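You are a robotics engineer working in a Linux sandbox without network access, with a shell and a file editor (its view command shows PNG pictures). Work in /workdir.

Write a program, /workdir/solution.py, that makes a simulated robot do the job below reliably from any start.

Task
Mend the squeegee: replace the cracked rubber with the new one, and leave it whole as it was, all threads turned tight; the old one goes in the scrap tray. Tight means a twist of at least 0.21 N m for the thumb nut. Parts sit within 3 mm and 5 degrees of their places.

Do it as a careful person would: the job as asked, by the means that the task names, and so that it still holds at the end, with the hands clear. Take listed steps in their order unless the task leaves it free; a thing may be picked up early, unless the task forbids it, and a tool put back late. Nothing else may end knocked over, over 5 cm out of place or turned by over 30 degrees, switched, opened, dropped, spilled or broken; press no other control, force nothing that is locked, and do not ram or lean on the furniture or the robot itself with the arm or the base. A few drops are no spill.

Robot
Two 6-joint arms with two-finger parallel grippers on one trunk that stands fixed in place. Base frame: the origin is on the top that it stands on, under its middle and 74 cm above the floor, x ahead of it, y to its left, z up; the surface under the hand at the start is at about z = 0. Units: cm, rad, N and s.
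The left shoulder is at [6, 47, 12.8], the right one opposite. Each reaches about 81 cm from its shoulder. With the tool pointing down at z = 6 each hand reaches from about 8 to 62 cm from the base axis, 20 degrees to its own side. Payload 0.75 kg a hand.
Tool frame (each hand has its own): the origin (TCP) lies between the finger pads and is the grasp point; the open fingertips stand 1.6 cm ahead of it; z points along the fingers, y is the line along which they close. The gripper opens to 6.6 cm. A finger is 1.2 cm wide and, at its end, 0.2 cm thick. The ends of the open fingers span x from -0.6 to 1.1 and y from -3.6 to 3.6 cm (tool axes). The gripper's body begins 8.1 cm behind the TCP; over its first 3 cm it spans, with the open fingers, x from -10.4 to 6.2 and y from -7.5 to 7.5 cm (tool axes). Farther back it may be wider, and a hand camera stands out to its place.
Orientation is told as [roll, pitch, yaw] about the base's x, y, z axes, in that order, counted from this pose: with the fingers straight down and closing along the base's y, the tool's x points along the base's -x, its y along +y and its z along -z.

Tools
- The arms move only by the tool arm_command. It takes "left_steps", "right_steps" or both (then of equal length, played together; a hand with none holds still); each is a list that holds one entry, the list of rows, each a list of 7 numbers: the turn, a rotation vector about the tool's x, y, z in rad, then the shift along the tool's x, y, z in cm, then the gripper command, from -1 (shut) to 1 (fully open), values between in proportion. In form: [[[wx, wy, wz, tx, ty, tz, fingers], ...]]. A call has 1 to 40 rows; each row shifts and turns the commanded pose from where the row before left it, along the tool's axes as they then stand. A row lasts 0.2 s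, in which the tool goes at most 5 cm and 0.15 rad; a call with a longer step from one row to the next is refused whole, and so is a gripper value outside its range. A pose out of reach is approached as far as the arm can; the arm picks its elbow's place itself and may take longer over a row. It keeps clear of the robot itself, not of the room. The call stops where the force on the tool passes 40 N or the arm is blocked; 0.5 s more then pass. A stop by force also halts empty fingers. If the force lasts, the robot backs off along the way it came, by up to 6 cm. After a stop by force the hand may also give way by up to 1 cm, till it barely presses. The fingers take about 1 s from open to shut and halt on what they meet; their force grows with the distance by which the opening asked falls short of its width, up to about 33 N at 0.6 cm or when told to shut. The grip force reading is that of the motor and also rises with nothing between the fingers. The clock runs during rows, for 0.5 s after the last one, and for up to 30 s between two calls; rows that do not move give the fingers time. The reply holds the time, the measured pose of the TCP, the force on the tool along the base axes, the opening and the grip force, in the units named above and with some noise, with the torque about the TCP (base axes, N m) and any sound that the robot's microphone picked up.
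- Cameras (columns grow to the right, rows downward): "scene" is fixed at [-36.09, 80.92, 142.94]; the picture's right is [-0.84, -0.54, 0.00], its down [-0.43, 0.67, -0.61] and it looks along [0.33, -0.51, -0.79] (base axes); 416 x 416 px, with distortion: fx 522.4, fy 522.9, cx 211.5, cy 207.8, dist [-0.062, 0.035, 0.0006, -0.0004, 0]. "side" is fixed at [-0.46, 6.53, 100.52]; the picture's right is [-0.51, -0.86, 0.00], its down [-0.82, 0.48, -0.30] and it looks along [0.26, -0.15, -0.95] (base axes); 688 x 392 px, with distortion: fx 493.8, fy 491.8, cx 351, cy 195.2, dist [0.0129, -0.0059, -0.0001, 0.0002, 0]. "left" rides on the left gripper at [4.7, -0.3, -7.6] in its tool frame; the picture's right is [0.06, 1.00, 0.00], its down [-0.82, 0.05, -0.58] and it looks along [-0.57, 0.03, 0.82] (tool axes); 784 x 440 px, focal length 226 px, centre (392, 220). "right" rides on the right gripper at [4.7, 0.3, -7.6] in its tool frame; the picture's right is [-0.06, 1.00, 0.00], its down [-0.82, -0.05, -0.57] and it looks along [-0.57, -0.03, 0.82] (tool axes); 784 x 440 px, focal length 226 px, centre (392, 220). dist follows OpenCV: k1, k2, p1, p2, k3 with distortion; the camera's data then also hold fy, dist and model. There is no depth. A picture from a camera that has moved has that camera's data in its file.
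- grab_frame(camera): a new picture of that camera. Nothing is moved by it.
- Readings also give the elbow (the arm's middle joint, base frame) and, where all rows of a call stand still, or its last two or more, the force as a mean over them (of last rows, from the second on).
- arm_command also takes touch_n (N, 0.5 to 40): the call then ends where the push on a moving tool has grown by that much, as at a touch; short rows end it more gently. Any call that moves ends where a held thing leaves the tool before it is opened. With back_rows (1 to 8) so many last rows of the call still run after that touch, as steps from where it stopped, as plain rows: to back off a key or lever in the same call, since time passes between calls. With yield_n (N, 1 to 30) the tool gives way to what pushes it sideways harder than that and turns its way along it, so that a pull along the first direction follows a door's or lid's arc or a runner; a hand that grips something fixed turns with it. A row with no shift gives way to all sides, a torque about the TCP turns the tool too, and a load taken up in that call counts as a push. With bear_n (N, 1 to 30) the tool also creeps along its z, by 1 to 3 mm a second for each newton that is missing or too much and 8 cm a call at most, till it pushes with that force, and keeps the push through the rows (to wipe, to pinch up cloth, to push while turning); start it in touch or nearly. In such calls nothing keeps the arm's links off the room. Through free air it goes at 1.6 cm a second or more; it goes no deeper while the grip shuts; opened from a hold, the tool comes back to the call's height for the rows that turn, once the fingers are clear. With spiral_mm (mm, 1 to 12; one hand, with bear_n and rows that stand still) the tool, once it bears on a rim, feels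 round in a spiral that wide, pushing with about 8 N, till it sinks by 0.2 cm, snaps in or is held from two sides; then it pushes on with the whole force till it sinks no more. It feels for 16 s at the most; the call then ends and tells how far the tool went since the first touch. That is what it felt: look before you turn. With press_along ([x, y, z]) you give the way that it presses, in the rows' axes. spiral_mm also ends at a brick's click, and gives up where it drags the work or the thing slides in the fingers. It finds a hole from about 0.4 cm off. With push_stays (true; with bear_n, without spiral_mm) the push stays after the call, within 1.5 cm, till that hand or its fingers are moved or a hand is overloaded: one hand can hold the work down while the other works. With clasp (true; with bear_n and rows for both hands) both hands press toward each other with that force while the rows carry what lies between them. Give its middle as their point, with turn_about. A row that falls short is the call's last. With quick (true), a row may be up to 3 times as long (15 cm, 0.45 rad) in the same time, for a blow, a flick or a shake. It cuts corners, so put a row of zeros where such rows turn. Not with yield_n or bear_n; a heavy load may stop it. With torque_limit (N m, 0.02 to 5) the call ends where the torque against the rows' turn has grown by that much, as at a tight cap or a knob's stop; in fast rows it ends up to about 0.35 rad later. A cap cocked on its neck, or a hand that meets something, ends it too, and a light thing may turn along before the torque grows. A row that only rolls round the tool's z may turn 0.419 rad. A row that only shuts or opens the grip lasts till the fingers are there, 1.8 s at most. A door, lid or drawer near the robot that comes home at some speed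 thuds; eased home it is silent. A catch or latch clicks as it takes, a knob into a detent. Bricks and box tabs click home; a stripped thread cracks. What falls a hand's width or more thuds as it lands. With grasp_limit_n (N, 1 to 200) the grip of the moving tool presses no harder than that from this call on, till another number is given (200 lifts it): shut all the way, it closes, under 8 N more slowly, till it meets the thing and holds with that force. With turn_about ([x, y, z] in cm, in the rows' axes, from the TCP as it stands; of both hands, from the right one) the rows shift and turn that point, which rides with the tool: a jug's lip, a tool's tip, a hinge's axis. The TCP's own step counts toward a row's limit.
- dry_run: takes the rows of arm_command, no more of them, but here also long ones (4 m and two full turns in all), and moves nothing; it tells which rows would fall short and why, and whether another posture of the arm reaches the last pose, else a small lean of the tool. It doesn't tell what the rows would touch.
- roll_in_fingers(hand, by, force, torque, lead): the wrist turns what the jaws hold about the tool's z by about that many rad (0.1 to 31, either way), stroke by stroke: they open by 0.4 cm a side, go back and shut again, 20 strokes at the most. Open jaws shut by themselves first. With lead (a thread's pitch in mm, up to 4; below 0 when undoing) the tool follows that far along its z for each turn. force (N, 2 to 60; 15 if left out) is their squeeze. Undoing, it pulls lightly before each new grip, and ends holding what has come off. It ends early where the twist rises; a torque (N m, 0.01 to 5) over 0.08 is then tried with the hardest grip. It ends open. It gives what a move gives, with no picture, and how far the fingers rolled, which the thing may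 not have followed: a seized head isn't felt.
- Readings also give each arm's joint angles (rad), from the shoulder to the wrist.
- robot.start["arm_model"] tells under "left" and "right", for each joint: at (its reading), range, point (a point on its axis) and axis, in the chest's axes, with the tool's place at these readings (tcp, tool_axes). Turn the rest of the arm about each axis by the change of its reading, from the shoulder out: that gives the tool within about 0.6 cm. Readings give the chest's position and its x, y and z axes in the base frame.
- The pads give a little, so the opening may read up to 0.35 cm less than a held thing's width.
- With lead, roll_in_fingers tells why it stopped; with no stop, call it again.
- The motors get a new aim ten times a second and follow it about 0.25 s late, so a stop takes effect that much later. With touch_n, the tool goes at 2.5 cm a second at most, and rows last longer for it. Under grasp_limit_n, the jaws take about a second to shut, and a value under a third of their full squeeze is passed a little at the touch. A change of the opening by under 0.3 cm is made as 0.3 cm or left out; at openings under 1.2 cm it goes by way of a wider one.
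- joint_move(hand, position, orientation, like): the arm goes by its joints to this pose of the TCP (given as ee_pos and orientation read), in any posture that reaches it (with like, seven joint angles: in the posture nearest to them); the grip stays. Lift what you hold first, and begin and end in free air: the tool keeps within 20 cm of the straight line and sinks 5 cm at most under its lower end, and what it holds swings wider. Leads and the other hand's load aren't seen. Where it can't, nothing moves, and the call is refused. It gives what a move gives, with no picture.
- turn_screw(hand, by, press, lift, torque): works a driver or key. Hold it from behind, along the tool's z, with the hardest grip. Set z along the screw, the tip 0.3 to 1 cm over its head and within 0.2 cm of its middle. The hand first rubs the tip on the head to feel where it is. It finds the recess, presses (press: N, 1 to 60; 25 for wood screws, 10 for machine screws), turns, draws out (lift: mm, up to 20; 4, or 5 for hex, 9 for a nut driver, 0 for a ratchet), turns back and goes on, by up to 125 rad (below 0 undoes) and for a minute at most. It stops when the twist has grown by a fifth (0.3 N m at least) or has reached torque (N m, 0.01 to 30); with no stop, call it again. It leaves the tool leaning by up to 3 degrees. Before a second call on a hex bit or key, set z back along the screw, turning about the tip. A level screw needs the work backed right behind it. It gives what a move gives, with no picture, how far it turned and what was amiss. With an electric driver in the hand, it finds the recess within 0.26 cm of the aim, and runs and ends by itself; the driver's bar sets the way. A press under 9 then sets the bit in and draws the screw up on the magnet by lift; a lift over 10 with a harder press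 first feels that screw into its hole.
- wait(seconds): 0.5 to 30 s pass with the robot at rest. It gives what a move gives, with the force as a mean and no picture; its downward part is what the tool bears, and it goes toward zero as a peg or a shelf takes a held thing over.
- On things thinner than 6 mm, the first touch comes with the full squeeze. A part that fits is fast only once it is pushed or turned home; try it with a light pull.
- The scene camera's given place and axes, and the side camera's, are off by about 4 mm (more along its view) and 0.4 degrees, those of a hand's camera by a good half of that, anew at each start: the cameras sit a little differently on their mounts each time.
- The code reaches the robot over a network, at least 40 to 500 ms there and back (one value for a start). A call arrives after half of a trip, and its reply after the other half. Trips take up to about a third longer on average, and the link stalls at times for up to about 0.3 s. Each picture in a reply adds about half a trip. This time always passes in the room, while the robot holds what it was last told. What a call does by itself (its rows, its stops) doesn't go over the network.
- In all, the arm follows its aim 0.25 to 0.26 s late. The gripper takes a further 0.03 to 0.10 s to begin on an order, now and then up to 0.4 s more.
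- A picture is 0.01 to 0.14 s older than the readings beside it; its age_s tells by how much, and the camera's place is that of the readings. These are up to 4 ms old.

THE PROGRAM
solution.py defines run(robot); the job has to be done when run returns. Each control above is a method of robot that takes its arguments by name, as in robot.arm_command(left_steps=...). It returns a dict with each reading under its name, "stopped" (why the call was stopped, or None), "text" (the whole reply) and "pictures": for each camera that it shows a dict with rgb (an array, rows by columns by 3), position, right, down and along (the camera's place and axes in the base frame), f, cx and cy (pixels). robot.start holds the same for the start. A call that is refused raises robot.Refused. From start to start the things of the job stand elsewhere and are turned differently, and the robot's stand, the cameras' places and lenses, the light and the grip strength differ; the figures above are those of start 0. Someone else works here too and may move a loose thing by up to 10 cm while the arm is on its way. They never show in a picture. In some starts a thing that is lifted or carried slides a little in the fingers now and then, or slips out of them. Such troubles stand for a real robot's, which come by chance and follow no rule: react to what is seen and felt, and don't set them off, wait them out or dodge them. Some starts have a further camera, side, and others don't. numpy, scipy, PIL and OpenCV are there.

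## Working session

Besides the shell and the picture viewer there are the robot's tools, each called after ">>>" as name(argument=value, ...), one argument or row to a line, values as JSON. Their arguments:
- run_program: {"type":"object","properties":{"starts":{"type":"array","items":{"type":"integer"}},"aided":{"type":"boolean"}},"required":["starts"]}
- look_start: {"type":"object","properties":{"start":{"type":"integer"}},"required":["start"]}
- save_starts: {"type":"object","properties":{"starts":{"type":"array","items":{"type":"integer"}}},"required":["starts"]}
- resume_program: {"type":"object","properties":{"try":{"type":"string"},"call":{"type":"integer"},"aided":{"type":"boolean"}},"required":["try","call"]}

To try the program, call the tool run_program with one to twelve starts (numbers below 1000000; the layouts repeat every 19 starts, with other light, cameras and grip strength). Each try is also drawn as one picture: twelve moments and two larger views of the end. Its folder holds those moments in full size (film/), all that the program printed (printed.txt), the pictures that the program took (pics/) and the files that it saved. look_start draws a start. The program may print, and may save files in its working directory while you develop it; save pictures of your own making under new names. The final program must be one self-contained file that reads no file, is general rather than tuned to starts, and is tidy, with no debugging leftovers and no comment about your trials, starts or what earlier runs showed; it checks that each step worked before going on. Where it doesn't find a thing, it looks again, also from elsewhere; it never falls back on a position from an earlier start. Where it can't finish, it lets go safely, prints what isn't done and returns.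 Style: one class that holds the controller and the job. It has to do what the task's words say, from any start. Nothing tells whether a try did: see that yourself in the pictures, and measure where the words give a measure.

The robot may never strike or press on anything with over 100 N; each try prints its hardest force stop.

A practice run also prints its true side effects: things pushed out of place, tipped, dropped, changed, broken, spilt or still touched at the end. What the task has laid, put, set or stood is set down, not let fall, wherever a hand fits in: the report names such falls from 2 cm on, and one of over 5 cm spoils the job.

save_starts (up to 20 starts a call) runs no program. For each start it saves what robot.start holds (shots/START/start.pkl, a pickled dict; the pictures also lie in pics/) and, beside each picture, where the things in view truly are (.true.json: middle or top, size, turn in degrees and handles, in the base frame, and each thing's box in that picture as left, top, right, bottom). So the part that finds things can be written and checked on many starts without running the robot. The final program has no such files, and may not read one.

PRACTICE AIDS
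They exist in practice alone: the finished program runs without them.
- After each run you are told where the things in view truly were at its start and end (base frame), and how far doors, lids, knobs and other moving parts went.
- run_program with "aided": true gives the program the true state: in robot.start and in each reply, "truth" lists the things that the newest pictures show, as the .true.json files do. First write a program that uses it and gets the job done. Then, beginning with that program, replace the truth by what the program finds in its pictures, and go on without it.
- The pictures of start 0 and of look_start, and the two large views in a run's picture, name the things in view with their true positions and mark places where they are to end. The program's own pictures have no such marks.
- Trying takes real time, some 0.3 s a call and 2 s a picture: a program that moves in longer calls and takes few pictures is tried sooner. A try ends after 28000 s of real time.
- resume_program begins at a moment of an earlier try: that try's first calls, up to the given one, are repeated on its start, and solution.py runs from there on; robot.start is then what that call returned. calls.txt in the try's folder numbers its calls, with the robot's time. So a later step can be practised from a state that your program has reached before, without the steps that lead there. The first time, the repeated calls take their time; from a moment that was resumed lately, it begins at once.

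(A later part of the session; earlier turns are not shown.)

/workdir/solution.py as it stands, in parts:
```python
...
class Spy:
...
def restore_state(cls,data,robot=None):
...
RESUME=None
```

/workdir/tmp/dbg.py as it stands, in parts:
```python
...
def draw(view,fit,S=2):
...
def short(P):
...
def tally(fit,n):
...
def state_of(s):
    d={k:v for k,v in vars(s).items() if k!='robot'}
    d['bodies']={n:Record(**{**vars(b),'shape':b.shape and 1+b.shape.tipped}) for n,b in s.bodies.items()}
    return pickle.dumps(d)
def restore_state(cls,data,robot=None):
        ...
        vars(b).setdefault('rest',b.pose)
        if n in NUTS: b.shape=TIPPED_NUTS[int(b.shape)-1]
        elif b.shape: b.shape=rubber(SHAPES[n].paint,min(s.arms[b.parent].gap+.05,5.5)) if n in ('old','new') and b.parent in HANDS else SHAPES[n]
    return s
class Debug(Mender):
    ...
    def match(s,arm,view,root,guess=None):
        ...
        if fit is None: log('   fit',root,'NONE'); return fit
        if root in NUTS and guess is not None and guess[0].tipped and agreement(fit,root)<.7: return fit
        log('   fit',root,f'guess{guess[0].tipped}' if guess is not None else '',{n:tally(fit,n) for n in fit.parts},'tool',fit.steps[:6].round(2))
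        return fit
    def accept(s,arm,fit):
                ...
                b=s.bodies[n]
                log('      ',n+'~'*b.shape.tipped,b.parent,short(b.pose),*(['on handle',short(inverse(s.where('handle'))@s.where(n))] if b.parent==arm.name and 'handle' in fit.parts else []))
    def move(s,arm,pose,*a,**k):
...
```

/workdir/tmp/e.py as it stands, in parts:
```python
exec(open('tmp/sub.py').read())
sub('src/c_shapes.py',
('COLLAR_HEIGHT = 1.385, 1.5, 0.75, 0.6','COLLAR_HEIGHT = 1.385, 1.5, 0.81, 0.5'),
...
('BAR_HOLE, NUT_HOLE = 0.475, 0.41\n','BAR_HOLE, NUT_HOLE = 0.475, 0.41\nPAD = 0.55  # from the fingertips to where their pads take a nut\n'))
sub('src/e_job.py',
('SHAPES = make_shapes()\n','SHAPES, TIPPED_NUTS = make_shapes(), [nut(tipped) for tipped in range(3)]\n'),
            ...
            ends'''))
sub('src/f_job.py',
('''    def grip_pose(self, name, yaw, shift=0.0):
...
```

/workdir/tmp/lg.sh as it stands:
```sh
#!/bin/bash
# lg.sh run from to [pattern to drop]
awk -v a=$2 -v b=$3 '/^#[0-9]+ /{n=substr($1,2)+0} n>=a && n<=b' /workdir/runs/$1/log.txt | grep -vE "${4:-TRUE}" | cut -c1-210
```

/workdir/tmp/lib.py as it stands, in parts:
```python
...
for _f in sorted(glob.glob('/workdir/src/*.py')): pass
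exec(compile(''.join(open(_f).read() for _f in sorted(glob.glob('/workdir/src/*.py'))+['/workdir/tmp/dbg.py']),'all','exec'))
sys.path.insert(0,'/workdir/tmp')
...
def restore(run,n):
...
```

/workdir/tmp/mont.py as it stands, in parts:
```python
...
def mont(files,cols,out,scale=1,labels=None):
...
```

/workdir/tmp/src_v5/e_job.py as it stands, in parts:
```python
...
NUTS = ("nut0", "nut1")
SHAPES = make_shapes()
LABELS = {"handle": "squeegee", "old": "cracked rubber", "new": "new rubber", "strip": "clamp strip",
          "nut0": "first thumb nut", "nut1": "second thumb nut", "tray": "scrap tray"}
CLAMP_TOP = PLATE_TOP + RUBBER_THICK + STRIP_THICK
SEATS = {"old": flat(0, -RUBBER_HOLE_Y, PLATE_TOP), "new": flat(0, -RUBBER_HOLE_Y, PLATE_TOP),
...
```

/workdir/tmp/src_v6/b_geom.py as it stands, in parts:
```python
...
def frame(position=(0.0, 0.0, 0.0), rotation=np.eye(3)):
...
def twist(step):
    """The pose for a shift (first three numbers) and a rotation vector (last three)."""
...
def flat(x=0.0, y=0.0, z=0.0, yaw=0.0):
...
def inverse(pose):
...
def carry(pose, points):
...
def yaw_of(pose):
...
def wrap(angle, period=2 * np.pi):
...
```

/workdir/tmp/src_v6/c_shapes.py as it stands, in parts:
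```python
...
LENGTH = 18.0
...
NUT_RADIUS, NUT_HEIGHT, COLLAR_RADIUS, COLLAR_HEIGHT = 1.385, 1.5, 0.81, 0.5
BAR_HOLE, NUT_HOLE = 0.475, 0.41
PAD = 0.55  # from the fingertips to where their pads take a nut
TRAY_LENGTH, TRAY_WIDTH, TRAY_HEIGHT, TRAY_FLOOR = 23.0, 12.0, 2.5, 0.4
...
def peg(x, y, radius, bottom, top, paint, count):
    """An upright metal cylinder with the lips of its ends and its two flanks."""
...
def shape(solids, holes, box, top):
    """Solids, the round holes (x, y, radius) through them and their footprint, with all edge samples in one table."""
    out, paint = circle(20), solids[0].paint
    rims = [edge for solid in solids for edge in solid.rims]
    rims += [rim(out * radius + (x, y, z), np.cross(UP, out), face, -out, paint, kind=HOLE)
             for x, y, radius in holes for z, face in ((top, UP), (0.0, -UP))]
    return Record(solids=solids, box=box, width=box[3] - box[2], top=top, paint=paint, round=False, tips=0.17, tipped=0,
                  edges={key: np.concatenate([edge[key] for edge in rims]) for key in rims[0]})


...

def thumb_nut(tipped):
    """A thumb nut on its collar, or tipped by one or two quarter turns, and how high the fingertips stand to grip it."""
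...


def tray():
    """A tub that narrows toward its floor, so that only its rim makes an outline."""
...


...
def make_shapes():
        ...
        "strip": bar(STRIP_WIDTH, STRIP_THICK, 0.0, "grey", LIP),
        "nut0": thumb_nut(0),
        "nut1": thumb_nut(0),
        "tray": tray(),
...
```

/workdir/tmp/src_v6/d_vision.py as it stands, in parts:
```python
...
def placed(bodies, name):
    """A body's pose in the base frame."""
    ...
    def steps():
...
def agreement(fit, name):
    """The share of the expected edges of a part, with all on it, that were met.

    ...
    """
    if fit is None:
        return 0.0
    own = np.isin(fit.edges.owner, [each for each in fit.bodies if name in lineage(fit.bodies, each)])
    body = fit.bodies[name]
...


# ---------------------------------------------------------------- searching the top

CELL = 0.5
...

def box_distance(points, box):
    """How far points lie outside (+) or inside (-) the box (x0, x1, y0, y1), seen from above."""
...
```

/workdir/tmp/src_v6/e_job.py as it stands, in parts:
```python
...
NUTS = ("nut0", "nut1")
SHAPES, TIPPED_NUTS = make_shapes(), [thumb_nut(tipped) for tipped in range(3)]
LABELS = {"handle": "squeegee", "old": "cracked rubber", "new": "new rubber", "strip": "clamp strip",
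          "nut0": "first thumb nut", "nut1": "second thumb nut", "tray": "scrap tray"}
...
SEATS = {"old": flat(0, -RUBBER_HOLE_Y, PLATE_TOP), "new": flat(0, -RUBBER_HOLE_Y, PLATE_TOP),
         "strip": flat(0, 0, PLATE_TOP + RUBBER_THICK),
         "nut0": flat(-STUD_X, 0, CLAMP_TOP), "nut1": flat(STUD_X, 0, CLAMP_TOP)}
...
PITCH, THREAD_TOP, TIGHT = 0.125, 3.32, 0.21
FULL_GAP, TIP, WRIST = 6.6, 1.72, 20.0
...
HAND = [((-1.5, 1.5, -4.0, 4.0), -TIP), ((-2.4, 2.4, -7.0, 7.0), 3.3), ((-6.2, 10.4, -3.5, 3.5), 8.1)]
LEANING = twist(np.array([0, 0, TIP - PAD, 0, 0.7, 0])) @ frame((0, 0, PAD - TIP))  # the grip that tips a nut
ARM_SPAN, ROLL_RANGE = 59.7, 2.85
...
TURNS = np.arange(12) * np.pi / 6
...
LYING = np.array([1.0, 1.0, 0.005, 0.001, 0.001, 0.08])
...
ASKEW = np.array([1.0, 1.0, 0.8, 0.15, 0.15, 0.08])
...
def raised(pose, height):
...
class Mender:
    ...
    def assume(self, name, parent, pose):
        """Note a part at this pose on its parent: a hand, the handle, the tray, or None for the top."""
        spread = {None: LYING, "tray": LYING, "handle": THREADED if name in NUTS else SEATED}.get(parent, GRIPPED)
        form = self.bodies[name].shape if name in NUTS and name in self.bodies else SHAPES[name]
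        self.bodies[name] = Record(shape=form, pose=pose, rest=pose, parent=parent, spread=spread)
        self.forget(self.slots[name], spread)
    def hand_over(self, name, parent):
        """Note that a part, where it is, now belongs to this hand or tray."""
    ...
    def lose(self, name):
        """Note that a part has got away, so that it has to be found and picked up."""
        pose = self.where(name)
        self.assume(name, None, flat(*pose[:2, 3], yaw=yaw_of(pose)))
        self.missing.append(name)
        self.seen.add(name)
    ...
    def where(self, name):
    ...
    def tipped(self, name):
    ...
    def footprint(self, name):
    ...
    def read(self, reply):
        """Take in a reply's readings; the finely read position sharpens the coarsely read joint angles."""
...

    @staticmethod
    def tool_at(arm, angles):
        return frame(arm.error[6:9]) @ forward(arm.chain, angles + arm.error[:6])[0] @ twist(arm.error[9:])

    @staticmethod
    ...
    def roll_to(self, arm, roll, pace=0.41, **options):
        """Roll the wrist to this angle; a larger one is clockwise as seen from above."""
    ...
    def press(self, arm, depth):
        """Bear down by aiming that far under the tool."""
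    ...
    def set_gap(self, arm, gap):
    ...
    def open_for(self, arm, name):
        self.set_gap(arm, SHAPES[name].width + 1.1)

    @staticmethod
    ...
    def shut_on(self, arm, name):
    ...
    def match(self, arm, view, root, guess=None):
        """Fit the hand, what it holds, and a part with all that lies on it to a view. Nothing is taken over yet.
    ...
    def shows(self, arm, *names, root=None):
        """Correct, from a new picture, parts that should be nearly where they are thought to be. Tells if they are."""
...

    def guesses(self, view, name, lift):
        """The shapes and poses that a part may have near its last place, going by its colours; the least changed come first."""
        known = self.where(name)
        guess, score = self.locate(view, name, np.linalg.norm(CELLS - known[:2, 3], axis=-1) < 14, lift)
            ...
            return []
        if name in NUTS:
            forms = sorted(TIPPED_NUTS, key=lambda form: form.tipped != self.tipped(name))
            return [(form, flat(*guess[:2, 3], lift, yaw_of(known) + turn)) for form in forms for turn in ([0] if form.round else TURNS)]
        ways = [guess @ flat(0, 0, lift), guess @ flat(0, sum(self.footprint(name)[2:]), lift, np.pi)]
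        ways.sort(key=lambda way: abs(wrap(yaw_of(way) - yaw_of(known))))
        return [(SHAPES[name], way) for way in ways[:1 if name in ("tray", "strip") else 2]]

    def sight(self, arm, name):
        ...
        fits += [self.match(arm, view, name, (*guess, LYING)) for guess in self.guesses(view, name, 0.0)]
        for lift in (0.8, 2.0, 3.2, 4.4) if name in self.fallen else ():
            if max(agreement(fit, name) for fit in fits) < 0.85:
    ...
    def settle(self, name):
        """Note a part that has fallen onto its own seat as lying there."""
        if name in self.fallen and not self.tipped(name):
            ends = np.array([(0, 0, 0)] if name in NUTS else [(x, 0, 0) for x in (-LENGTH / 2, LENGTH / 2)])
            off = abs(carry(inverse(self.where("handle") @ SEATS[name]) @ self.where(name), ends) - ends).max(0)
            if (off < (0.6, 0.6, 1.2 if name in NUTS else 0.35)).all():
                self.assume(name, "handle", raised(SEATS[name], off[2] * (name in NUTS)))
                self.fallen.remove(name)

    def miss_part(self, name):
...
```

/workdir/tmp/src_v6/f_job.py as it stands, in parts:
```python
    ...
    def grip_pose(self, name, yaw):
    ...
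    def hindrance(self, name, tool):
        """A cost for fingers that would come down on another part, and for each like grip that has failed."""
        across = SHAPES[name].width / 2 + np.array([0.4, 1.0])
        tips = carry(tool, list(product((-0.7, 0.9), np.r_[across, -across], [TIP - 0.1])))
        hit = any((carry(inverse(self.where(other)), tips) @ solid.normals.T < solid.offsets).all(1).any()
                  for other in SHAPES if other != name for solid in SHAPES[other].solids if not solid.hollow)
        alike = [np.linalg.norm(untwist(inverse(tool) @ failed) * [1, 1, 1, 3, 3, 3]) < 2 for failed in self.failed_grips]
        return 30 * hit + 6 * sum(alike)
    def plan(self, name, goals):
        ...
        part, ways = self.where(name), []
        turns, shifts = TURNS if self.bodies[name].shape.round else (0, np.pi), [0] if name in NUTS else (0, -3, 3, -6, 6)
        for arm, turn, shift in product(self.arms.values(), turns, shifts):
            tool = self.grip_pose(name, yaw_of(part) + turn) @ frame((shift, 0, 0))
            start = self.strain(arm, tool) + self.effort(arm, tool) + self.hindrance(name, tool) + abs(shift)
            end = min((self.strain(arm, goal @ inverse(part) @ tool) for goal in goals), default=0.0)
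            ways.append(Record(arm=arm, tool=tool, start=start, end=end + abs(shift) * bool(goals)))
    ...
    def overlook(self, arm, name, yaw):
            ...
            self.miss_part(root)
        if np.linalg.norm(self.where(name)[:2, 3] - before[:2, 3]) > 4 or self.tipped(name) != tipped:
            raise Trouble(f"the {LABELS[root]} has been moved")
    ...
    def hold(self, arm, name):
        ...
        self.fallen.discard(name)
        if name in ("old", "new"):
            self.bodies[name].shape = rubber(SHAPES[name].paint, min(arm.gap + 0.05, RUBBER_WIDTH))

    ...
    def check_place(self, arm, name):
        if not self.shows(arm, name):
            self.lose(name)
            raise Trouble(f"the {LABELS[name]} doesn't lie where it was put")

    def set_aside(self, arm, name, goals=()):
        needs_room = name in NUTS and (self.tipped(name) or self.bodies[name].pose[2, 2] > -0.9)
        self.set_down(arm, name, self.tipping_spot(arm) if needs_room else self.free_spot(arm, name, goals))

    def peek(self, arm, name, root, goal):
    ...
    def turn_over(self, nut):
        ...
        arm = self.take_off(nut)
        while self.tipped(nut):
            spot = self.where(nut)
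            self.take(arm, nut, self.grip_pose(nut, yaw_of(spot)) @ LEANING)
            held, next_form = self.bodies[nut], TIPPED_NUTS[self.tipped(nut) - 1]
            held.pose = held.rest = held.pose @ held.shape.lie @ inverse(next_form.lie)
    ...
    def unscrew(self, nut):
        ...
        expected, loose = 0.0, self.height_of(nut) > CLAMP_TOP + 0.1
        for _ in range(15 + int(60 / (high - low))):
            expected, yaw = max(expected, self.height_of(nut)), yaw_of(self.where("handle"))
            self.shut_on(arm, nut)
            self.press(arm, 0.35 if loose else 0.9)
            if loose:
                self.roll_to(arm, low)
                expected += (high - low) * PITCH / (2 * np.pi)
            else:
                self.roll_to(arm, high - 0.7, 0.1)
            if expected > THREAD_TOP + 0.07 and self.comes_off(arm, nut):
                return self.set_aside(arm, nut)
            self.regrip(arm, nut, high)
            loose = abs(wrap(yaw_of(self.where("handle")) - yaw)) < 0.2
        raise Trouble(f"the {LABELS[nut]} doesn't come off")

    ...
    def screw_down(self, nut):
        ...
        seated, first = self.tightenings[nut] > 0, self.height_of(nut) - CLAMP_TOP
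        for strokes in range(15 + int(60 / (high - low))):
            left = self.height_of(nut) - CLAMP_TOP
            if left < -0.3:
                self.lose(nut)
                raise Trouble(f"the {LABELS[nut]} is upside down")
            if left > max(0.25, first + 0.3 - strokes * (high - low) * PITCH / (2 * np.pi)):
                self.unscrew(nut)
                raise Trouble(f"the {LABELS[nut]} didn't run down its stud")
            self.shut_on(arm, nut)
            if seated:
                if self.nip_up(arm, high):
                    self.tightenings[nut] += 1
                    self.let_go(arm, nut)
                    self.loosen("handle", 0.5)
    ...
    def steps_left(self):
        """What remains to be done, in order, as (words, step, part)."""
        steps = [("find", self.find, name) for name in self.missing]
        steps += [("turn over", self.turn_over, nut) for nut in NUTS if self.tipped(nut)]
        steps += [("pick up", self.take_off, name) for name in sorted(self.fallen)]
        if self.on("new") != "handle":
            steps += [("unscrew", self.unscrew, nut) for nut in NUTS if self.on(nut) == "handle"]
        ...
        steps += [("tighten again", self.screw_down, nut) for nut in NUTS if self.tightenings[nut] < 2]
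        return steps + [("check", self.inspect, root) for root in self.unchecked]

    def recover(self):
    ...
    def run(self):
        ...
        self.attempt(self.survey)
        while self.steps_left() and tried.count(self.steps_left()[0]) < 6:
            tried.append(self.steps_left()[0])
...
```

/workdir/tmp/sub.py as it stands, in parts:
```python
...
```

```bash
cd /workdir; python - <<'E'
exec(open('tmp/sub.py').read())
s=open('src/c_shapes.py').read()
a=s.index('def thumb_nut(tipped):'); b=s.index('def tray():')
s=s[:a]+'''def thumb_nut():
    """A thumb nut that stands on its collar."""
    made = shape([peg(0, 0, NUT_RADIUS, COLLAR_HEIGHT, NUT_HEIGHT, "brass", 48), peg(0, 0, COLLAR_RADIUS, 0, COLLAR_HEIGHT, "brass", 24)],
                 [(0, 0, NUT_HOLE)], (-NUT_RADIUS, NUT_RADIUS) * 2, NUT_HEIGHT)
    made.round, made.middle = True, (COLLAR_HEIGHT + NUT_HEIGHT) / 2
    made.tips = made.middle - PAD
    return made


def toppled(form, degrees):
    """A nut tipped about its y or a bar rolled about its length, in a level frame under its middle."""
    turn = twist(np.radians(degrees) * np.eye(6)[4 if form.round else 3]) @ frame((0, 0, -form.middle))
    points = carry(turn, form.edges["point"])
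    (x0, y0, z0), (x1, y1, _) = points.min(0), points.max(0)
    lie = frame((0, 0, -z0)) @ turn
    solids = [Record(**{**vars(solid), "normals": solid.normals @ lie[:3, :3].T, "offsets": solid.offsets - solid.normals @ inverse(lie)[:3, 3]})
              for solid in form.solids]
    edges = {**form.edges, **{key: form.edges[key] @ lie[:3, :3].T for key in ("along", "face", "other")}, "point": points - (0, 0, z0)}
    return Record(**{**vars(form), "solids": solids, "edges": edges, "lie": lie, "tipped": degrees, "box": (x0, x1, y0, y1), "width": y1 - y0,
                     "round": form.round and degrees == 180, "steady": form.round and degrees % 90 == 0,
                     "tips": max(-z0 - PAD, 0.25) if form.round else form.tips})


'''+s[b:]
open('src/c_shapes.py','w').write(s)
sub('src/c_shapes.py',
('''    """Solids, the round holes (x, y, radius) through them and their footprint, with all edge samples in one table."""
''','''    """Solids, the round holes (x, y, radius) through them and their footprint, with all edge samples in one table.

    `tips` tells how high the fingertips stand to grip it, `lie` how it is tipped, `steady` whether it stays so.
    """
'''),
('''    return Record(solids=solids, box=box, width=box[3] - box[2], top=top, paint=paint, round=False, tips=0.17, tipped=0,
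''','''    return Record(solids=solids, box=box, width=box[3] - box[2], top=top, middle=top / 2, paint=paint, round=False,
                  tips=0.17, tipped=0, lie=np.eye(4), steady=True,
'''),
('thumb_nut(0),\n        "nut1": thumb_nut(0)','thumb_nut(),\n        "nut1": thumb_nut()'))
sub('src/e_job.py',
('''SHAPES, TIPPED_NUTS = make_shapes(), [thumb_nut(tipped) for tipped in range(3)]
''','''SHAPES = make_shapes()
TIPPINGS = {**dict.fromkeys(NUTS, (180, 90, 45, 135)), **dict.fromkeys(("old", "new", "strip"), (30, -30, 60, -60, 90))}
FORMS = {name: {0: form, **{degrees: toppled(form, degrees) for degrees in TIPPINGS.get(name, ())}} for name, form in SHAPES.items()}
'''),
('''        form = self.bodies[name].shape if name in NUTS and name in self.bodies else SHAPES[name]
''','''        form = FORMS[name][self.tipped(name) if name in self.bodies else 0]
'''),
('''        pose = self.where(name)
        self.assume(name, None, flat(*pose[:2, 3], yaw=yaw_of(pose)))
''','''        pose, self.bodies[name].shape = self.where(name), SHAPES[name]
        self.assume(name, None, flat(*pose[:2, 3], yaw=yaw_of(pose)))
'''),
('''    def guesses(self, view, name, lift):
        """The shapes and poses that a part may have near its last place, going by its colours; the least changed come first."""
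''','''    def guesses(self, view, name, lift):
        """The forms and poses that a part may have near its last place, going by its colours; the least changed come first."""
'''),
('''        if name in NUTS:
            forms = sorted(TIPPED_NUTS, key=lambda form: form.tipped != self.tipped(name))
            return [(form, flat(*guess[:2, 3], lift, yaw_of(known) + turn)) for form in forms for turn in ([0] if form.round else TURNS)]
        ways = [guess @ flat(0, 0, lift), guess @ flat(0, sum(self.footprint(name)[2:]), lift, np.pi)]
        ways.sort(key=lambda way: abs(wrap(yaw_of(way) - yaw_of(known))))
        return [(SHAPES[name], way) for way in ways[:1 if name in ("tray", "strip") else 2]]
''','''        forms = [form for form in FORMS[name].values() if form.steady or lift]
        if name in NUTS:
            return [(form, flat(*guess[:2, 3], lift, yaw_of(known) + turn)) for form in forms for turn in ([0] if form.round else TURNS)]
        ways = [guess @ flat(0, 0, lift), guess @ flat(0, sum(self.footprint(name)[2:]), lift, np.pi)]
        ways.sort(key=lambda way: abs(wrap(yaw_of(way) - yaw_of(known))))
        return [(form, way) for form in forms for way in ways[:1 if name in ("tray", "strip") else 2]]
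'''),
('for lift in (0.8, 2.0, 3.2, 4.4) if','for lift in (0.3, 1.3, 2.3, 3.3, 4.3) if'))
sub('tmp/dbg.py',
("'shape':b.shape and 1+b.shape.tipped}","'shape':b.shape and ('form',b.shape.tipped)}"),
("""        if n in NUTS: b.shape=TIPPED_NUTS[int(b.shape)-1]
""","""        if b.shape: tip=b.shape[1] if isinstance(b.shape,tuple) else 90*(int(b.shape)-1)
        if b.shape and tip: b.shape=FORMS[n][tip]
"""),
("n+'~'*b.shape.tipped","n+(f'~{b.shape.tipped}' if b.shape.tipped else '')"),
("if root in NUTS and guess is not None and guess[0].tipped and","if guess is not None and guess[0].tipped and"))
E
cat > tmp/hyp.py <<'E'
exec(open('/workdir/tmp/lib.py').read())
run,name=sys.argv[1:3]; ims=[]
for n in sys.argv[3:]:
    s,arm,v=restore(run,n); t=time.time(); R=[]
    for lift in (0.0,0.3,1.3,2.3,3.3,4.3):
        G=s.guesses(v,name,lift)
        for form,p in G:
            f=s.match(arm,v,name,(form,p,ASKEW if lift else LYING))
            if f and f.bodies[name].pose[2,3]>-.2: R.append((agreement(f,name),lift,form,f))
    R.sort(key=lambda r:-r[0]); print(n,len(R),f't{time.time()-t:.0f}')
    for a,lift,form,f in R[:4]:
        b=f.bodies[name]; P=b.pose@form.lie
        print(f'   {a:.2f} lift {lift} form {form.tipped}',tally(f,name),short(P@frame((0,0,form.middle))))
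    ims.append(draw(v,R[0][3] if R else None,1))
mont(ims,2 if len(ims)>1 else 1,'/workdir/tmp/m1.png',1,labels=sys.argv[3:])
E
OMP_NUM_THREADS=1 python tmp/hyp.py 031_start120 strip 310 315 318 320 324 336
```

```text
310 0 t0
315 24 t1
   0.95 lift 1.3 form -60 57/60+1/6 [18.99, 1.06, 2.65, -61.82, 0.57, -63.69]
   0.93 lift 0.3 form 30 117/120+52/56 [18.72, 0.56, 2.13, 47.54, 0.39, -63.74]
   0.93 lift 0.3 form 60 117/120+52/56 [18.72, 0.55, 2.14, 47.66, 0.39, -63.74]
   0.93 lift 0.3 form 90 117/120+52/56 [18.67, 0.54, 2.13, 47.83, 0.4, -63.74]
318 0 t0
320 25 t1
   0.98 lift 0.3 form -60 53/54+1/2 [19.31, 1.25, 1.63, -62.18, 0.92, -63.43]
   0.96 lift 1.3 form -60 53/55+1/2 [19.0, 0.96, 2.64, -61.73, 0.59, -63.59]
   0.95 lift 0.3 form 30 112/114+53/56 [18.73, 0.55, 2.12, 48.44, 0.31, -63.65]
   0.95 lift 0.3 form 60 112/114+53/56 [18.72, 0.55, 2.13, 48.73, 0.29, -63.66]
324 0 t0
336 0 t0
```

```bash
cd /workdir; python - <<'E'
exec(open('tmp/sub.py').read())
sub('src/c_shapes.py',
('''def toppled(form, degrees):
    """A nut tipped about its y or a bar rolled about its length, in a level frame under its middle."""
    turn =''','''def toppled(form, degrees):
    """A nut tipped about its y or a bar rolled about its length, in a level frame under its middle."""
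    if degrees == 0:
        return form
    turn ='''),
('''def tray():''','''def levelled(form, pose):
    """The toppled form, and its pose, for an upright form that lies at this pose. Small tilts stay with the pose."""
    if form.round:
        degrees, steady = np.degrees(np.arccos(pose[2, 2])), (0, 90, 180)
        pose = pose @ flat(yaw=np.arctan2(-pose[2, 1], -pose[2, 0]))
    else:
        degrees, steady = np.degrees(np.arctan2(pose[2, 1], pose[2, 2])), (0,)
    form = toppled(form, next((angle for angle in steady if abs(angle - degrees) < 18), degrees))
    return form, pose @ inverse(form.lie)


def tray():'''))
sub('src/d_vision.py',
('''# ---------------------------------------------------------------- searching the top
''','''def support(fit, name):
    """How much speaks for one fit of a part among others: its agreement, weighted by the number of edges met."""
    return agreement(fit, name) * np.sqrt(fit.edges.met.sum()) if fit else 0.0


# ---------------------------------------------------------------- searching the top
'''))
sub('src/e_job.py',
('''FORMS = {name: {0: form, **{degrees: toppled(form, degrees) for degrees in TIPPINGS.get(name, ())}} for name, form in SHAPES.items()}
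''','''FORMS = {name: [toppled(form, degrees) for degrees in (0, *TIPPINGS.get(name, ()))] for name, form in SHAPES.items()}
'''),
('(30, -30, 60, -60, 90))}','(35, -35, 75, -75))}'),
('''        form = FORMS[name][self.tipped(name) if name in self.bodies else 0]
''','''        form = self.bodies[name].shape if name in self.bodies and self.tipped(name) else SHAPES[name]
'''),
('for form in FORMS[name].values() if','for form in FORMS[name] if'),
('''    @staticmethod
    def grips(arm, name):
        return -0.6 < arm.gap - SHAPES[name].width < 0.25
''','''    def grips(self, arm, name):
        """Whether the fingers' gap suits a part; one that lay askew may have turned between them."""
        width = SHAPES[name].width
        return (width - 0.6 if self.bodies[name].shape.steady else 0.4) < arm.gap < width + 0.25
'''),
('''        self.set_gap(arm, SHAPES[name].width + 1.1)
''','''        self.set_gap(arm, self.bodies[name].shape.width + 1.1)
'''),
('''        for lift in (0.3, 1.3, 2.3, 3.3, 4.3) if name in self.fallen else ():
            if max(agreement(fit, name) for fit in fits) < 0.85:
                tried = [self.match(arm, view, name, (*guess, ASKEW)) for guess in self.guesses(view, name, lift)]
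                fits += [fit for fit in tried if fit and fit.bodies[name].pose[2, 3] > -0.2]
        fit = fits[np.argmax([agreement(fit, name) - 0.03 * min(rank, 3) for rank, fit in enumerate(fits)])]
''','''        if name in self.fallen and max(agreement(fit, name) for fit in fits) < 0.85:
            guesses = [guess for lift in (0.3, 1.5, 2.7, 3.9) for guess in self.guesses(view, name, lift)]
            askew = max((self.match(arm, view, name, (*guess, ASKEW)) for guess in guesses), key=lambda fit: support(fit, name), default=None)
            if askew:
                body = askew.bodies[name]
                fits.append(self.match(arm, view, name, (*levelled(SHAPES[name], body.pose @ body.shape.lie), ASKEW)))
        fit = fits[np.argmax([support(fit, name) * (1 - 0.03 * min(rank, 3)) for rank, fit in enumerate(fits)])]
'''),
('''        """Note a part that has fallen onto its own seat as lying there."""
        if name in self.fallen and not self.tipped(name):
            ends = np.array([(0, 0, 0)] if name in NUTS else [(x, 0, 0) for x in (-LENGTH / 2, LENGTH / 2)])
            off = abs(carry(inverse(self.where("handle") @ SEATS[name]) @ self.where(name), ends) - ends).max(0)
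            if (off < (0.6, 0.6, 1.2 if name in NUTS else 0.35)).all():
                self.assume(name, "handle", raised(SEATS[name], off[2] * (name in NUTS)))
                self.fallen.remove(name)
''','''        """Note a part that has fallen onto its own seat, or the cracked rubber that has fallen into the tray, as lying there."""
        if name not in self.fallen or self.tipped(name):
            return
        ends = np.array([(0, 0, 0)] if name in NUTS else [(x, 0, 0) for x in (-LENGTH / 2, LENGTH / 2)])
        off = abs(carry(inverse(self.where("handle") @ SEATS[name]) @ self.where(name), ends) - ends).max(0)
        in_tray = carry(inverse(self.where("tray")) @ self.where(name), SHAPES[name].edges["point"])
        if (off < (0.6, 0.6, 1.2 if name in NUTS else 0.35)).all():
            self.assume(name, "handle", raised(SEATS[name], off[2] * (name in NUTS)))
            self.fallen.remove(name)
        elif name == "old" and box_distance(in_tray, SHAPES["tray"].box).max() < 0 and in_tray[:, 2].max() < TRAY_HEIGHT:
            self.hand_over(name, "tray")
            self.fallen.remove(name)
'''))
sub('src/d_vision.py',
('''    if fit is None:
        return 0.0
    own =''','''    if fit is None or placed(fit.bodies, name)[2, 3] < -0.6:
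        return 0.0
    own ='''))
sub('src/f_job.py',
('''        across = SHAPES[name].width / 2 + np.array([0.4, 1.0])
        tips = carry(tool, list(product((-0.7, 0.9), np.r_[across, -across], [TIP - 0.1])))
        hit = any((carry(inverse(self.where(other)), tips) @ solid.normals.T < solid.offsets).all(1).any()
                  for other in SHAPES if other != name for solid in SHAPES[other].solids if not solid.hollow)
''','''        across = SWEPT + (0, self.bodies[name].shape.width / 2, 0)
        fingers = carry(tool, np.r_[across, across * (1, -1, 1)])
        hit = any(inside(self.bodies[other].shape, carry(inverse(self.where(other)), fingers)).any() for other in SHAPES if other != name)
'''),
('''        turns, shifts = TURNS if self.bodies[name].shape.round else (0, np.pi), [0] if name in NUTS else (0, -3, 3, -6, 6)
        for arm, turn, shift in product(self.arms.values(), turns, shifts):
            tool = self.grip_pose(name, yaw_of(part) + turn) @ frame((shift, 0, 0))
            start = self.strain(arm, tool) + self.effort(arm, tool) + self.hindrance(name, tool) + abs(shift)
''','''        form = self.bodies[name].shape
        turns, shifts = TURNS if form.round else (0, np.pi), [0] if name in NUTS else (0, -3, 3, -6, 6, -7.5, 7.5)
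        lifts = np.arange(0, form.edges["point"][:, 2].max() - form.tips - 0.3, 0.25)
        for arm, turn, shift, lift in product(self.arms.values(), turns, shifts, lifts):
            tool = self.grip_pose(name, yaw_of(part) + turn) @ frame((shift, 0, -lift))
            start = self.strain(arm, tool) + self.effort(arm, tool) + self.hindrance(name, tool) + abs(shift) + 10 * lift
'''),
('''or self.tipped(name) != tipped:''','''or abs(self.tipped(name) - tipped) > 25:'''),
('''        if name in ("old", "new"):
''','''        if name in ("old", "new") and not self.tipped(name):
'''),
('''        if not self.shows(arm, name):
            self.lose(name)
''','''        if not (self.bodies[name].shape.steady and self.shows(arm, name)):
            self.lose(name)
'''),
('''        needs_room = name in NUTS and (self.tipped(name) or self.bodies[name].pose[2, 2] > -0.9)
        self.set_down(arm, name, self.tipping_spot(arm) if needs_room else self.free_spot(arm, name, goals))
''','''        """Put the held part on a free place; if it is held on edge, lean it so that it comes to lie flat."""
        needs_room = name in NUTS and (self.tipped(name) or self.bodies[name].pose[2, 2] > -0.9)
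        spot = self.tipping_spot(arm) if needs_room else self.free_spot(arm, name, goals)
        if arm.gap < 0.65 * SHAPES[name].width:
            spot = spot @ twist(np.array([0, 0, 0.4, -0.5 * np.sign(self.tipped(name)), 0, 0]))
        self.set_down(arm, name, spot)
'''),
('''TIPPED_NUTS[self.tipped(nut) - 1]''','''toppled(SHAPES[nut], self.tipped(nut) - 90)'''),
('''        while self.tipped(nut):
''','''        while self.tipped(nut) in (90, 180):
'''),
('''        for _ in range(15 + int(60 / (high - low))):
            expected, yaw = max(expected, self.height_of(nut)), yaw_of(self.where("handle"))
            self.shut_on(arm, nut)
            self.press(arm, 0.35 if loose else 0.9)
            if loose:
                self.roll_to(arm, low)
                expected += (high - low) * PITCH / (2 * np.pi)
            else:
                self.roll_to(arm, high - 0.7, 0.1)
            if expected > THREAD_TOP + 0.07 and self.comes_off(arm, nut):
                return self.set_aside(arm, nut)
            self.regrip(arm, nut, high)
            loose = abs(wrap(yaw_of(self.where("handle")) - yaw)) < 0.2
''','''        for strokes in range(15 + int(60 / (high - low))):
            expected, yaw = max(expected, self.height_of(nut)), yaw_of(self.where("handle"))
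            self.shut_on(arm, nut)
            if strokes == 0 and expected > THREAD_TOP - 0.1 and self.comes_off(arm, nut):
                return self.set_aside(arm, nut)
            self.press(arm, 0.35 if loose else 0.9)
            stuck = self.roll_to(arm, low, torque_limit=0.2) if loose else self.roll_to(arm, high - 0.7, 0.1)
            expected += (high - arm.side * arm.angles[5]) * PITCH / (2 * np.pi)
            if expected > THREAD_TOP + 0.07 and self.comes_off(arm, nut):
                return self.set_aside(arm, nut)
            self.regrip(arm, nut, high)
            loose = not stuck and abs(wrap(yaw_of(self.where("handle")) - yaw)) < 0.2
'''),
('''        steps = [("find", self.find, name) for name in self.missing]
        steps += [("turn over", self.turn_over, nut) for nut in NUTS if self.tipped(nut)]
        steps += [("pick up", self.take_off, name) for name in sorted(self.fallen)]
        if self.on''','''        steps = []
        if self.on'''),
('''        return steps + [("check", self.inspect, root) for root in self.unchecked]
''','''        steps += [("check", self.inspect, root) for root in self.unchecked]
        in_the_way = [name for name in sorted(self.fallen) if self.tipped(name) or steps[0][1:] != (self.deliver, name)]
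        return ([("find", self.find, name) for name in self.missing]
                + [("turn over", self.turn_over, nut) for nut in NUTS if self.tipped(nut)]
                + [("pick up", self.take_off, name) for name in in_the_way] + steps)
'''),
('tried.count(self.steps_left()[0]) < 6','tried.count(self.steps_left()[0]) < 10'))
sub('src/e_job.py',
('''LEANING = ''','''# Where a finger passes as it shuts, at its tip and higher up, y counted from the side of the part.
SWEPT = np.r_[list(product(np.linspace(-0.7, 0.9, 5), (0.3, 0.65, 1.0), [TIP - 0.1])),
              list(product(np.linspace(-1.2, 1.2, 7), np.linspace(0.3, 1.6, 4), [TIP - 2.0]))]
LEANING = '''))
sub('src/d_vision.py',
('''def box_distance(points, box):''','''def inside(form, points):
    """Which points lie within a shape's solids, or within the walls of a hollow one."""
    return np.any([(points @ solid.normals.T < solid.offsets).all(1) & (not solid.hollow or box_distance(points, form.box) > -1.0)
                   for solid in form.solids], axis=0)


def box_distance(points, box):'''))
sub('tmp/dbg.py',("b.shape=FORMS[n][tip]","b.shape=toppled(SHAPES[n],tip)"),("f'~{b.shape.tipped}'","f'~{b.shape.tipped:.0f}'"),("f'guess{guess[0].tipped}'","f'guess{guess[0].tipped:.0f}'"))
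E
grep -n "inside" src/*.py | grep -v "edges.inside" | cut -c1-150
```

```text
src/c_shapes.py:142:    """Points round the leaflet's leaning board, that far inside its edge; its frame lies under its front edge."""
src/d_vision.py:150:    """The edge samples that the camera should see, in its frame, with the paints inside and outside."""
src/d_vision.py:164:    owner, point, along, out, inside, kind, lengthwise = (np.concatenate(column) for column in zip(*tables))
src/d_vision.py:172:    keep = (np.minimum(near, far) > distance - np.where(kind == OUTLINE, 0.9, 0.4)) & (inner == inside)
src/d_vision.py:173:    keep &= (kind != OUTLINE) | (outside != inside)
src/d_vision.py:176:                  inside=inside[keep], outside=outside[keep], hole=kind[keep] == HOLE, lengthwise=lengthwise[keep])
src/d_vision.py:303:                inside, outside = (sample(image, project(view, carry(inverse(view.pose), places + carry(flat(yaw=yaw), rim))))
src/d_vision.py:305:                score = score + np.clip(inside - np.maximum(outside, usual - 0.1), 0, 0.25).mean(1) * 4 / len(views)
src/d_vision.py:314:    Also gives its score, 1 at best. A patch counts for its paint inside it and against that paint round it.
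src/d_vision.py:356:def inside(form, points):
src/d_vision.py:363:    """How far points lie outside (+) or inside (-) the box (x0, x1, y0, y1), seen from above."""
src/e_job.py:189:        inside = (angles > arm.chain.range[:, 0] + 0.04) & (angles < arm.chain.range[:, 1] - 0.04)
src/e_job.py:190:        return angles if short < 0.01 and inside.all() else None
src/f_job.py:29:        hit = any(inside(self.bodies[other].shape, carry(inverse(self.where(other)), fingers)).any() for other in SHAPES if other != n
```

```bash
cd /workdir; python - <<'E'
exec(open('tmp/sub.py').read())
sub('src/d_vision.py',('def inside(form, points):','def in_solid(form, points):'),('[2, 3] < -0.6:','[2, 3] < -0.3:'))
sub('src/f_job.py',('any(inside(self','any(in_solid(self'))
E
cat > tmp/stop.py <<'E'

def _stop(s,*a): raise SystemExit
class Short(Debug):
    def steps_left(s):
        steps=super().steps_left()
        return [] if steps and (steps[0][0],steps[0][2])==UNTIL else steps
def run(robot):
    restore_state(Short,open(RESUME[0],'rb').read(),Spy(robot,RESUME[1])).run()
E
tmp/mk.sh d 031_start120 307; cat tmp/stop.py >> solution.py; echo "UNTIL=('fit','nut0')" >> solution.py
```

```text
(no output)
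```

>>> resume_program(
  try="031_start120",
  call=307,
  aided=true,
)

```text
start 120: the program crashed; ended at 510 s after 10 calls; force stops 0; side effects: none; picture: runs/032_start120/film.png
truly, at the start (base frame, cm): squeegee handle middle [20.6, -2.9, 2.2], turned -62.0 degrees; new rubber middle [16.8, -23.1, 0.5], turned 30.0 degrees; clamp strip middle [17.7, -4.4, 2.2], turned -62.0 degrees; thumb nut middle [15.4, 0.0, 3.3], turned -62.0 degrees; thumb nut middle [20.1, -8.8, 3.3], turned -62.0 degrees; cracked rubber middle [16.5, -5.0, 1.4], turned -62.0 degrees; scrap top [16.0, 24.3, 0.4], turned -81.0 degrees; squeegee leaflet middle [50.5, 8.6, 13.3], turned -83.0 degrees; scrap tray middle [16.0, 24.3, 1.3], turned -81.0 degrees
truly, at the end (base frame, cm): squeegee handle middle [20.4, -2.7, 2.2], turned -64.0 degrees; new rubber middle [16.2, -4.7, 1.4], turned -64.0 degrees; clamp strip middle [18.1, 0.5, 2.1], turned -64.0 degrees; thumb nut middle [12.4, -14.7, 0.8], turned 23.0 degrees; thumb nut middle [29.3, -14.7, 0.8], turned -1.0 degrees; cracked rubber middle [15.7, 24.3, 0.9], turned -81.0 degrees; scrap top [16.0, 24.2, 0.4], turned -81.0 degrees; scrap tray middle [16.0, 24.2, 1.3], turned -81.0 degrees; squeegee leaflet middle [50.5, 8.6, 13.3], turned -83.0 degrees
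Traceback (most recent call last):
  File "solution.py", line 1752, in run
    restore_state(Short,open(RESUME[0],'rb').read(),Spy(robot,RESUME[1])).run()
    ~~~~~~~~~~~~~~~~~~~~~~~~~~~~~~~~~~~~~~~~~~~~~~~~~~~~~~~~~~~~~~~~~~~~~~~~~^^
  File "solution.py", line 1630, in run
    if not self.attempt(*tried[-1][1:]) and not any(self.attempt(self.recover) for _ in range(3)):
           ~~~~~~~~~~~~^^^^^^^^^^^^^^^^
  File "solution.py", line 1619, in attempt
    step(*arguments)
    ~~~~^^^^^^^^^^^^
  File "solution.py", line 1731, in g
    try: r=f(s,*a,**k)
           ~^^^^^^^^^^
  File "solution.py", line 1154, in find
    if self.sight(arm, name):
       ~~~~~~~~~~^^^^^^^^^^^
  File "solution.py", line 1731, in g
    try: r=f(s,*a,**k)
           ~^^^^^^^^^^
  File "solution.py", line 1094, in sight
    askew = max((self.match(arm, view, name, (*guess, ASKEW)) for guess in guesses), key=lambda fit: support(fit, name), default=None)
  File "solution.py", line 1094, in <genexpr>
    askew = max((self.match(arm, view, name, (*guess, ASKEW)) for guess in guesses), key=lambda fit: support(fit, name), default=None)
                 ~~~~~~~~~~^^^^^^^^^^^^^^^^^^^^^^^^^^^^^^^^^^
  File "solution.py", line 1710, in match
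    fit=super().match(arm,view,root,guess)
  File "solution.py", line 1020, in match
    fit = fit_scene(view, bodies, expected, lens @ doubt @ lens.T)
  File "solution.py", line 461, in fit_scene
    edges = outline(view, bodies)
  File "solution.py", line 426, in outline
    keep &= sample(view.clear, pixel[:, None] + np.array([[-2.5], [0.0], [2.5]]) * normal[:, None]).min(1) > 0.99
            ~~~~~~^^^^^^^^^^^^^^^^^^^^^^^^^^^^^^^^^^^^^^^^^^^^^^^^^^^^^^^^^^^^^^^^^^^^^^^^^^^^^^^^^
  File "solution.py", line 279, in sample
    values = cv2.remap(image, grid[..., 0], grid[..., 1], cv2.INTER_LINEAR)
cv2.error: OpenCV(4.12.0) /io/opencv/modules/imgproc/src/imgwarp.cpp:1703: error: (-215:Assertion failed) !_map1.empty() in function 'remap'
```

```bash
cd /workdir; python - <<'E'
exec(open('tmp/sub.py').read())
sub('src/d_vision.py',('''    values = cv2.remap(image, grid[..., 0], grid[..., 1], cv2.INTER_LINEAR)
''','''    values = cv2.remap(image, grid[..., 0], grid[..., 1], cv2.INTER_LINEAR) if grid.size else np.zeros(0)
'''))
E
cat > tmp/until.sh <<'E'
#!/bin/bash
# until.sh run call words part
cd /workdir; tmp/mk.sh d $1 $2; cat tmp/stop.py >> solution.py; echo "UNTIL=('$3','$4')" >> solution.py
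E
chmod +x tmp/until.sh; tmp/until.sh 031_start120 307 fit nut0
```

```text
(no output)
```

>>> resume_program(
  try="031_start120",
  call=307,
  aided=true,
)

```text
start 120: the program ran to its end; ended at 636 s after 86 calls; force stops 0; side effects: none; picture: runs/033_start120/film.png
truly, at the start (base frame, cm): squeegee handle middle [20.6, -2.9, 2.2], turned -62.0 degrees; new rubber middle [16.8, -23.1, 0.5], turned 30.0 degrees; clamp strip middle [17.7, -4.4, 2.2], turned -62.0 degrees; thumb nut middle [15.4, 0.0, 3.3], turned -62.0 degrees; thumb nut middle [20.1, -8.8, 3.3], turned -62.0 degrees; cracked rubber middle [16.5, -5.0, 1.4], turned -62.0 degrees; scrap top [16.0, 24.3, 0.4], turned -81.0 degrees; squeegee leaflet middle [50.5, 8.6, 13.3], turned -83.0 degrees; scrap tray middle [16.0, 24.3, 1.3], turned -81.0 degrees
truly, at the end (base frame, cm): squeegee handle middle [20.4, -2.7, 2.2], turned -64.0 degrees; new rubber middle [16.2, -4.7, 1.4], turned -64.0 degrees; clamp strip middle [18.1, 0.5, 2.1], turned -64.0 degrees; thumb nut middle [12.4, -14.7, 0.8], turned 23.0 degrees; thumb nut middle [29.3, -14.7, 0.8], turned -1.0 degrees; cracked rubber middle [15.7, 24.3, 0.9], turned -81.0 degrees; scrap top [16.0, 24.2, 0.4], turned -81.0 degrees; scrap tray middle [16.0, 24.2, 1.3], turned -81.0 degrees
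Trouble: the clamp strip isn't where it was.
Trouble: the clamp strip doesn't show where it should be.
Trouble: the clamp strip doesn't show where it should be.
Trouble: the clamp strip doesn't show where it should be.
Trouble: the clamp strip doesn't show where it should be.
Trouble: the clamp strip doesn't show where it should be.
Trouble: the clamp strip doesn't show where it should be.
Trouble: the clamp strip doesn't show where it should be.
Trouble: the clamp strip doesn't show where it should be.
Trouble: the clamp strip doesn't show where it should be.
Not done: pick up the clamp strip; fit the clamp strip; fit the first thumb nut; screw down the first thumb nut; fit the second thumb nut; screw down the second thumb nut; tighten again the first thumb nut; tighten again the second thumb nut; check the squeegee; check the scrap tray.
```

```bash
cd /workdir; tmp/lg.sh 033_start120 308 340 "TRUE|     to " | cut -c1-150 | awk '!/fit strip guess/ || c++<14'
```

```text
#308 t=496.2 l 18  pos [29.93, 47.42, 23.58] q6 -0.059 F [3.4, -0.2, 0.7] Tz 0.0 gap 1.1 0.0   
#309 grab scene
#310 grab side
== find strip @310
#311 t=500.8 r 17  pos [12.37, -3.1, 12.73] q6 0.962 F [1.8, 7.4, 1.8] Tz -0.05 gap 3.61 0.0   
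== sight right strip @311
#312 grab right
   fit strip  {'strip': '1/120+17/56'} tool [ 0.01 -0.    0.    0.    0.   -0.  ]
   -> False
#313 grab scene
#314 grab side
#315 t=505.6 r 17  pos [29.75, -48.08, 23.64] q6 -0.065 F [2.3, 0.3, -1.6] Tz 0.05 gap 3.61 0.1   
#316 t=509.6 l 17  pos [18.0, 1.05, 11.53] q6 1.749 F [2.5, -12.7, 2.0] Tz -0.02 gap 1.1 0.0   
== sight left strip @316
#317 grab left
   fit strip  {'strip': '116/120+19/56'} tool [-0.02 -0.02 -0.07  0.   -0.   -0.  ]
   fit strip guess0 {'strip': '116/120+20/56'} tool [-0.02 -0.07 -0.07  0.   -0.   -0.  ]
   fit strip guess0 {'strip': '113/120+28/56'} tool [-0.02  0.    0.02 -0.   -0.    0.  ]
   fit strip guess35 {'strip': '117/120+51/56'} tool [-0.04 -0.    0.01 -0.    0.    0.  ]
   fit strip guess75 {'strip': '117/120+51/56'} tool [-0.04 -0.    0.01 -0.   -0.    0.  ]
   fit strip NONE
   fit strip guess0 {'strip': '113/120+28/56'} tool [-0.03  0.    0.   -0.   -0.    0.  ]
   fit strip guess35 {'strip': '117/120+51/56'} tool [ 0.05  0.01 -0.01  0.    0.   -0.  ]
   fit strip guess75 {'strip': '117/120+51/56'} tool [-0.09 -0.   -0.    0.   -0.    0.  ]
   fit strip NONE
   fit strip guess0 {'strip': '113/120+28/56'} tool [-0.04  0.   -0.01  0.   -0.    0.  ]
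   fit strip guess35 {'strip': '117/120+51/56'} tool [ 0.13  0.02 -0.02  0.    0.   -0.  ]
   fit strip NONE
   fit strip guess47 {'strip': '117/120+51/56'} tool [-0. -0.  0. -0. -0.  0.]
       strip~47 None [18.67, 0.5, 0.96, 0.03, 0.36, -63.67]
   -> True
== take_off strip @317
== plan strip .. @317
   -> left 5.17 cost 6.2 0.0 True
== approach left strip 5.171852497875376 .. @317
#318 t=511.9 l 3  pos [17.97, 1.06, 11.52] q6 1.749 F [2.0, -4.1, 0.1] Tz 0.01 gap 3.38 0.0   
#319 t=515.8 l 16  pos [17.77, 2.44, 12.39] q6 0.166 F [-1.4, 1.0, -1.4] Tz 0.05 gap 3.38 0.1   
== sight left strip @319
#320 grab left
   fit strip  {'strip': '62/120+15/56'} tool [-0.02 -0.15  0.01  0.    0.    0.  ]
   -> False
!! TROUBLE in approach the clamp strip isn't where it was
== recover @320
== find strip @320
#321 t=519.8 l 16  pos [17.05, 0.09, 12.58] q6 1.763 F [0.1, -1.6, -0.7] Tz 0.03 gap 3.38 0.0   
== sight left strip @321
#322 grab left
   fit strip  {'strip': '118/120+54/56'} tool [ 0.    0.01  0.   -0.    0.   -0.  ]
   fit strip guess0 {'strip': '120/120+21/56'} tool [-0.01  0.05  0.03 -0.    0.   -0.  ]
       strip~47 None [18.67, 0.47, 0.96, 0.04, 0.36, -63.57]
   -> True
== take_off strip @322
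== plan strip .. @322
   -> right 2.03 cost 6.6 0.0 True
== approach right strip 2.032042041661721 .. @322
#323 t=521.5 r 3  pos [29.68, -48.12, 23.69] q6 -0.065 F [3.0, -1.5, 1.7] Tz 0.02 gap 3.31 0.1   
#324 t=525.5 l 17  pos [30.02, 47.33, 23.48] q6 -0.061 F [1.5, -1.0, -3.1] Tz 0.01 gap 3.38 0.1   
#325 t=532.1 r 30  pos [19.83, -0.78, 12.99] q6 -0.768 F [-0.2, -4.7, -0.7] Tz 0.02 gap 3.31 0.1   
== sight right strip @325
#326 grab right
   fit strip  {'strip': '60/118+20/48'} tool [-0.01  0.16 -0.01 -0.   -0.   -0.  ]
       strip~47 None [18.84, 0.62, 0.96, 0.05, 0.35, -63.58]
   -> True
#327 t=534.4 r 7  pos [16.46, 6.09, 8.14] q6 -0.677 F [-2.6, -12.6, -2.5] Tz 0.01 gap 3.31 0.0   
#328 t=536.1 r 6  pos [16.52, 6.24, 6.2] q6 -0.679 F [-0.7, -3.7, -0.2] Tz 0.0 gap 3.31 0.0   
#329 t=537.7 r 5  pos [16.52, 5.88, 5.53] q6 -0.681 F [-1.9, -9.5, -2.2] Tz 0.01 gap 3.31 0.0   
#330 t=539.3 r 5  pos [16.54, 5.84, 5.51] q6 -0.681 F [-0.2, -1.4, -2.8] Tz -0.04 gap 3.31 0.0   
#331 t=540.8 r 5  pos [16.54, 5.77, 5.31] q6 -0.681 F [-0.8, -1.3, -4.5] Tz 0.0 gap 3.31 0.0   
#332 grab right
   fit strip  {'strip': '28/61+5/28'} tool [-0.   -0.01 -0.01 -0.   -0.    0.  ]
!! TROUBLE in approach the clamp strip doesn't show where it should be
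== recover @332
#333 t=543.0 r 7  pos [16.55, 5.84, 8.54] q6 -0.686 F [0.3, 7.4, 0.5] Tz 0.0 gap 3.31 0.0   
== take_off strip @333
== plan strip .. @333
   -> right 2.03 cost 12.0 0.0 True
== approach right strip 2.0319450023227263 .. @333
#334 t=544.4 r 3  pos [16.55, 5.83, 8.54] q6 -0.686 F [1.2, 6.3, 0.0] Tz -0.02 gap 3.31 0.1   
#335 t=546.4 r 7  pos [19.59, -1.18, 13.05] q6 -0.773 F [-3.2, -7.7, -3.8] Tz 0.05 gap 3.31 0.2   
== sight right strip @335
#336 grab right
   fit strip  {'strip': '56/119+20/48'} tool [-0.04  0.02 -0.04 -0.   -0.   -0.  ]
       strip~47 None [18.88, 0.6, 0.96, 0.06, 0.35, -63.59]
   -> True
#337 t=548.6 r 7  pos [16.66, 5.68, 9.08] q6 -0.684 F [-2.0, -14.0, -2.3] Tz 0.04 gap 3.31 0.2   
#338 t=550.6 r 7  pos [16.34, 5.76, 6.28] q6 -0.674 F [-3.0, -12.0, -2.1] Tz -0.01 gap 3.31 0.1   
#339 grab right
   fit strip  {'strip': '27/60+7/28'} tool [-0.03 -0.02 -0.06  0.   -0.   -0.  ]
!! TROUBLE in approach the clamp strip doesn't show where it should be
== recover @339
#340 t=552.6 r 6  pos [16.53, 5.85, 8.18] q6 -0.682 F [1.8, 10.3, 2.5] Tz -0.01 gap 3.31 0.0   
== take_off strip @340
== plan strip .. @340
   -> right 5.17 cost 12.3 0.0 True
== approach right strip 5.173250008709042 .. @340
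```

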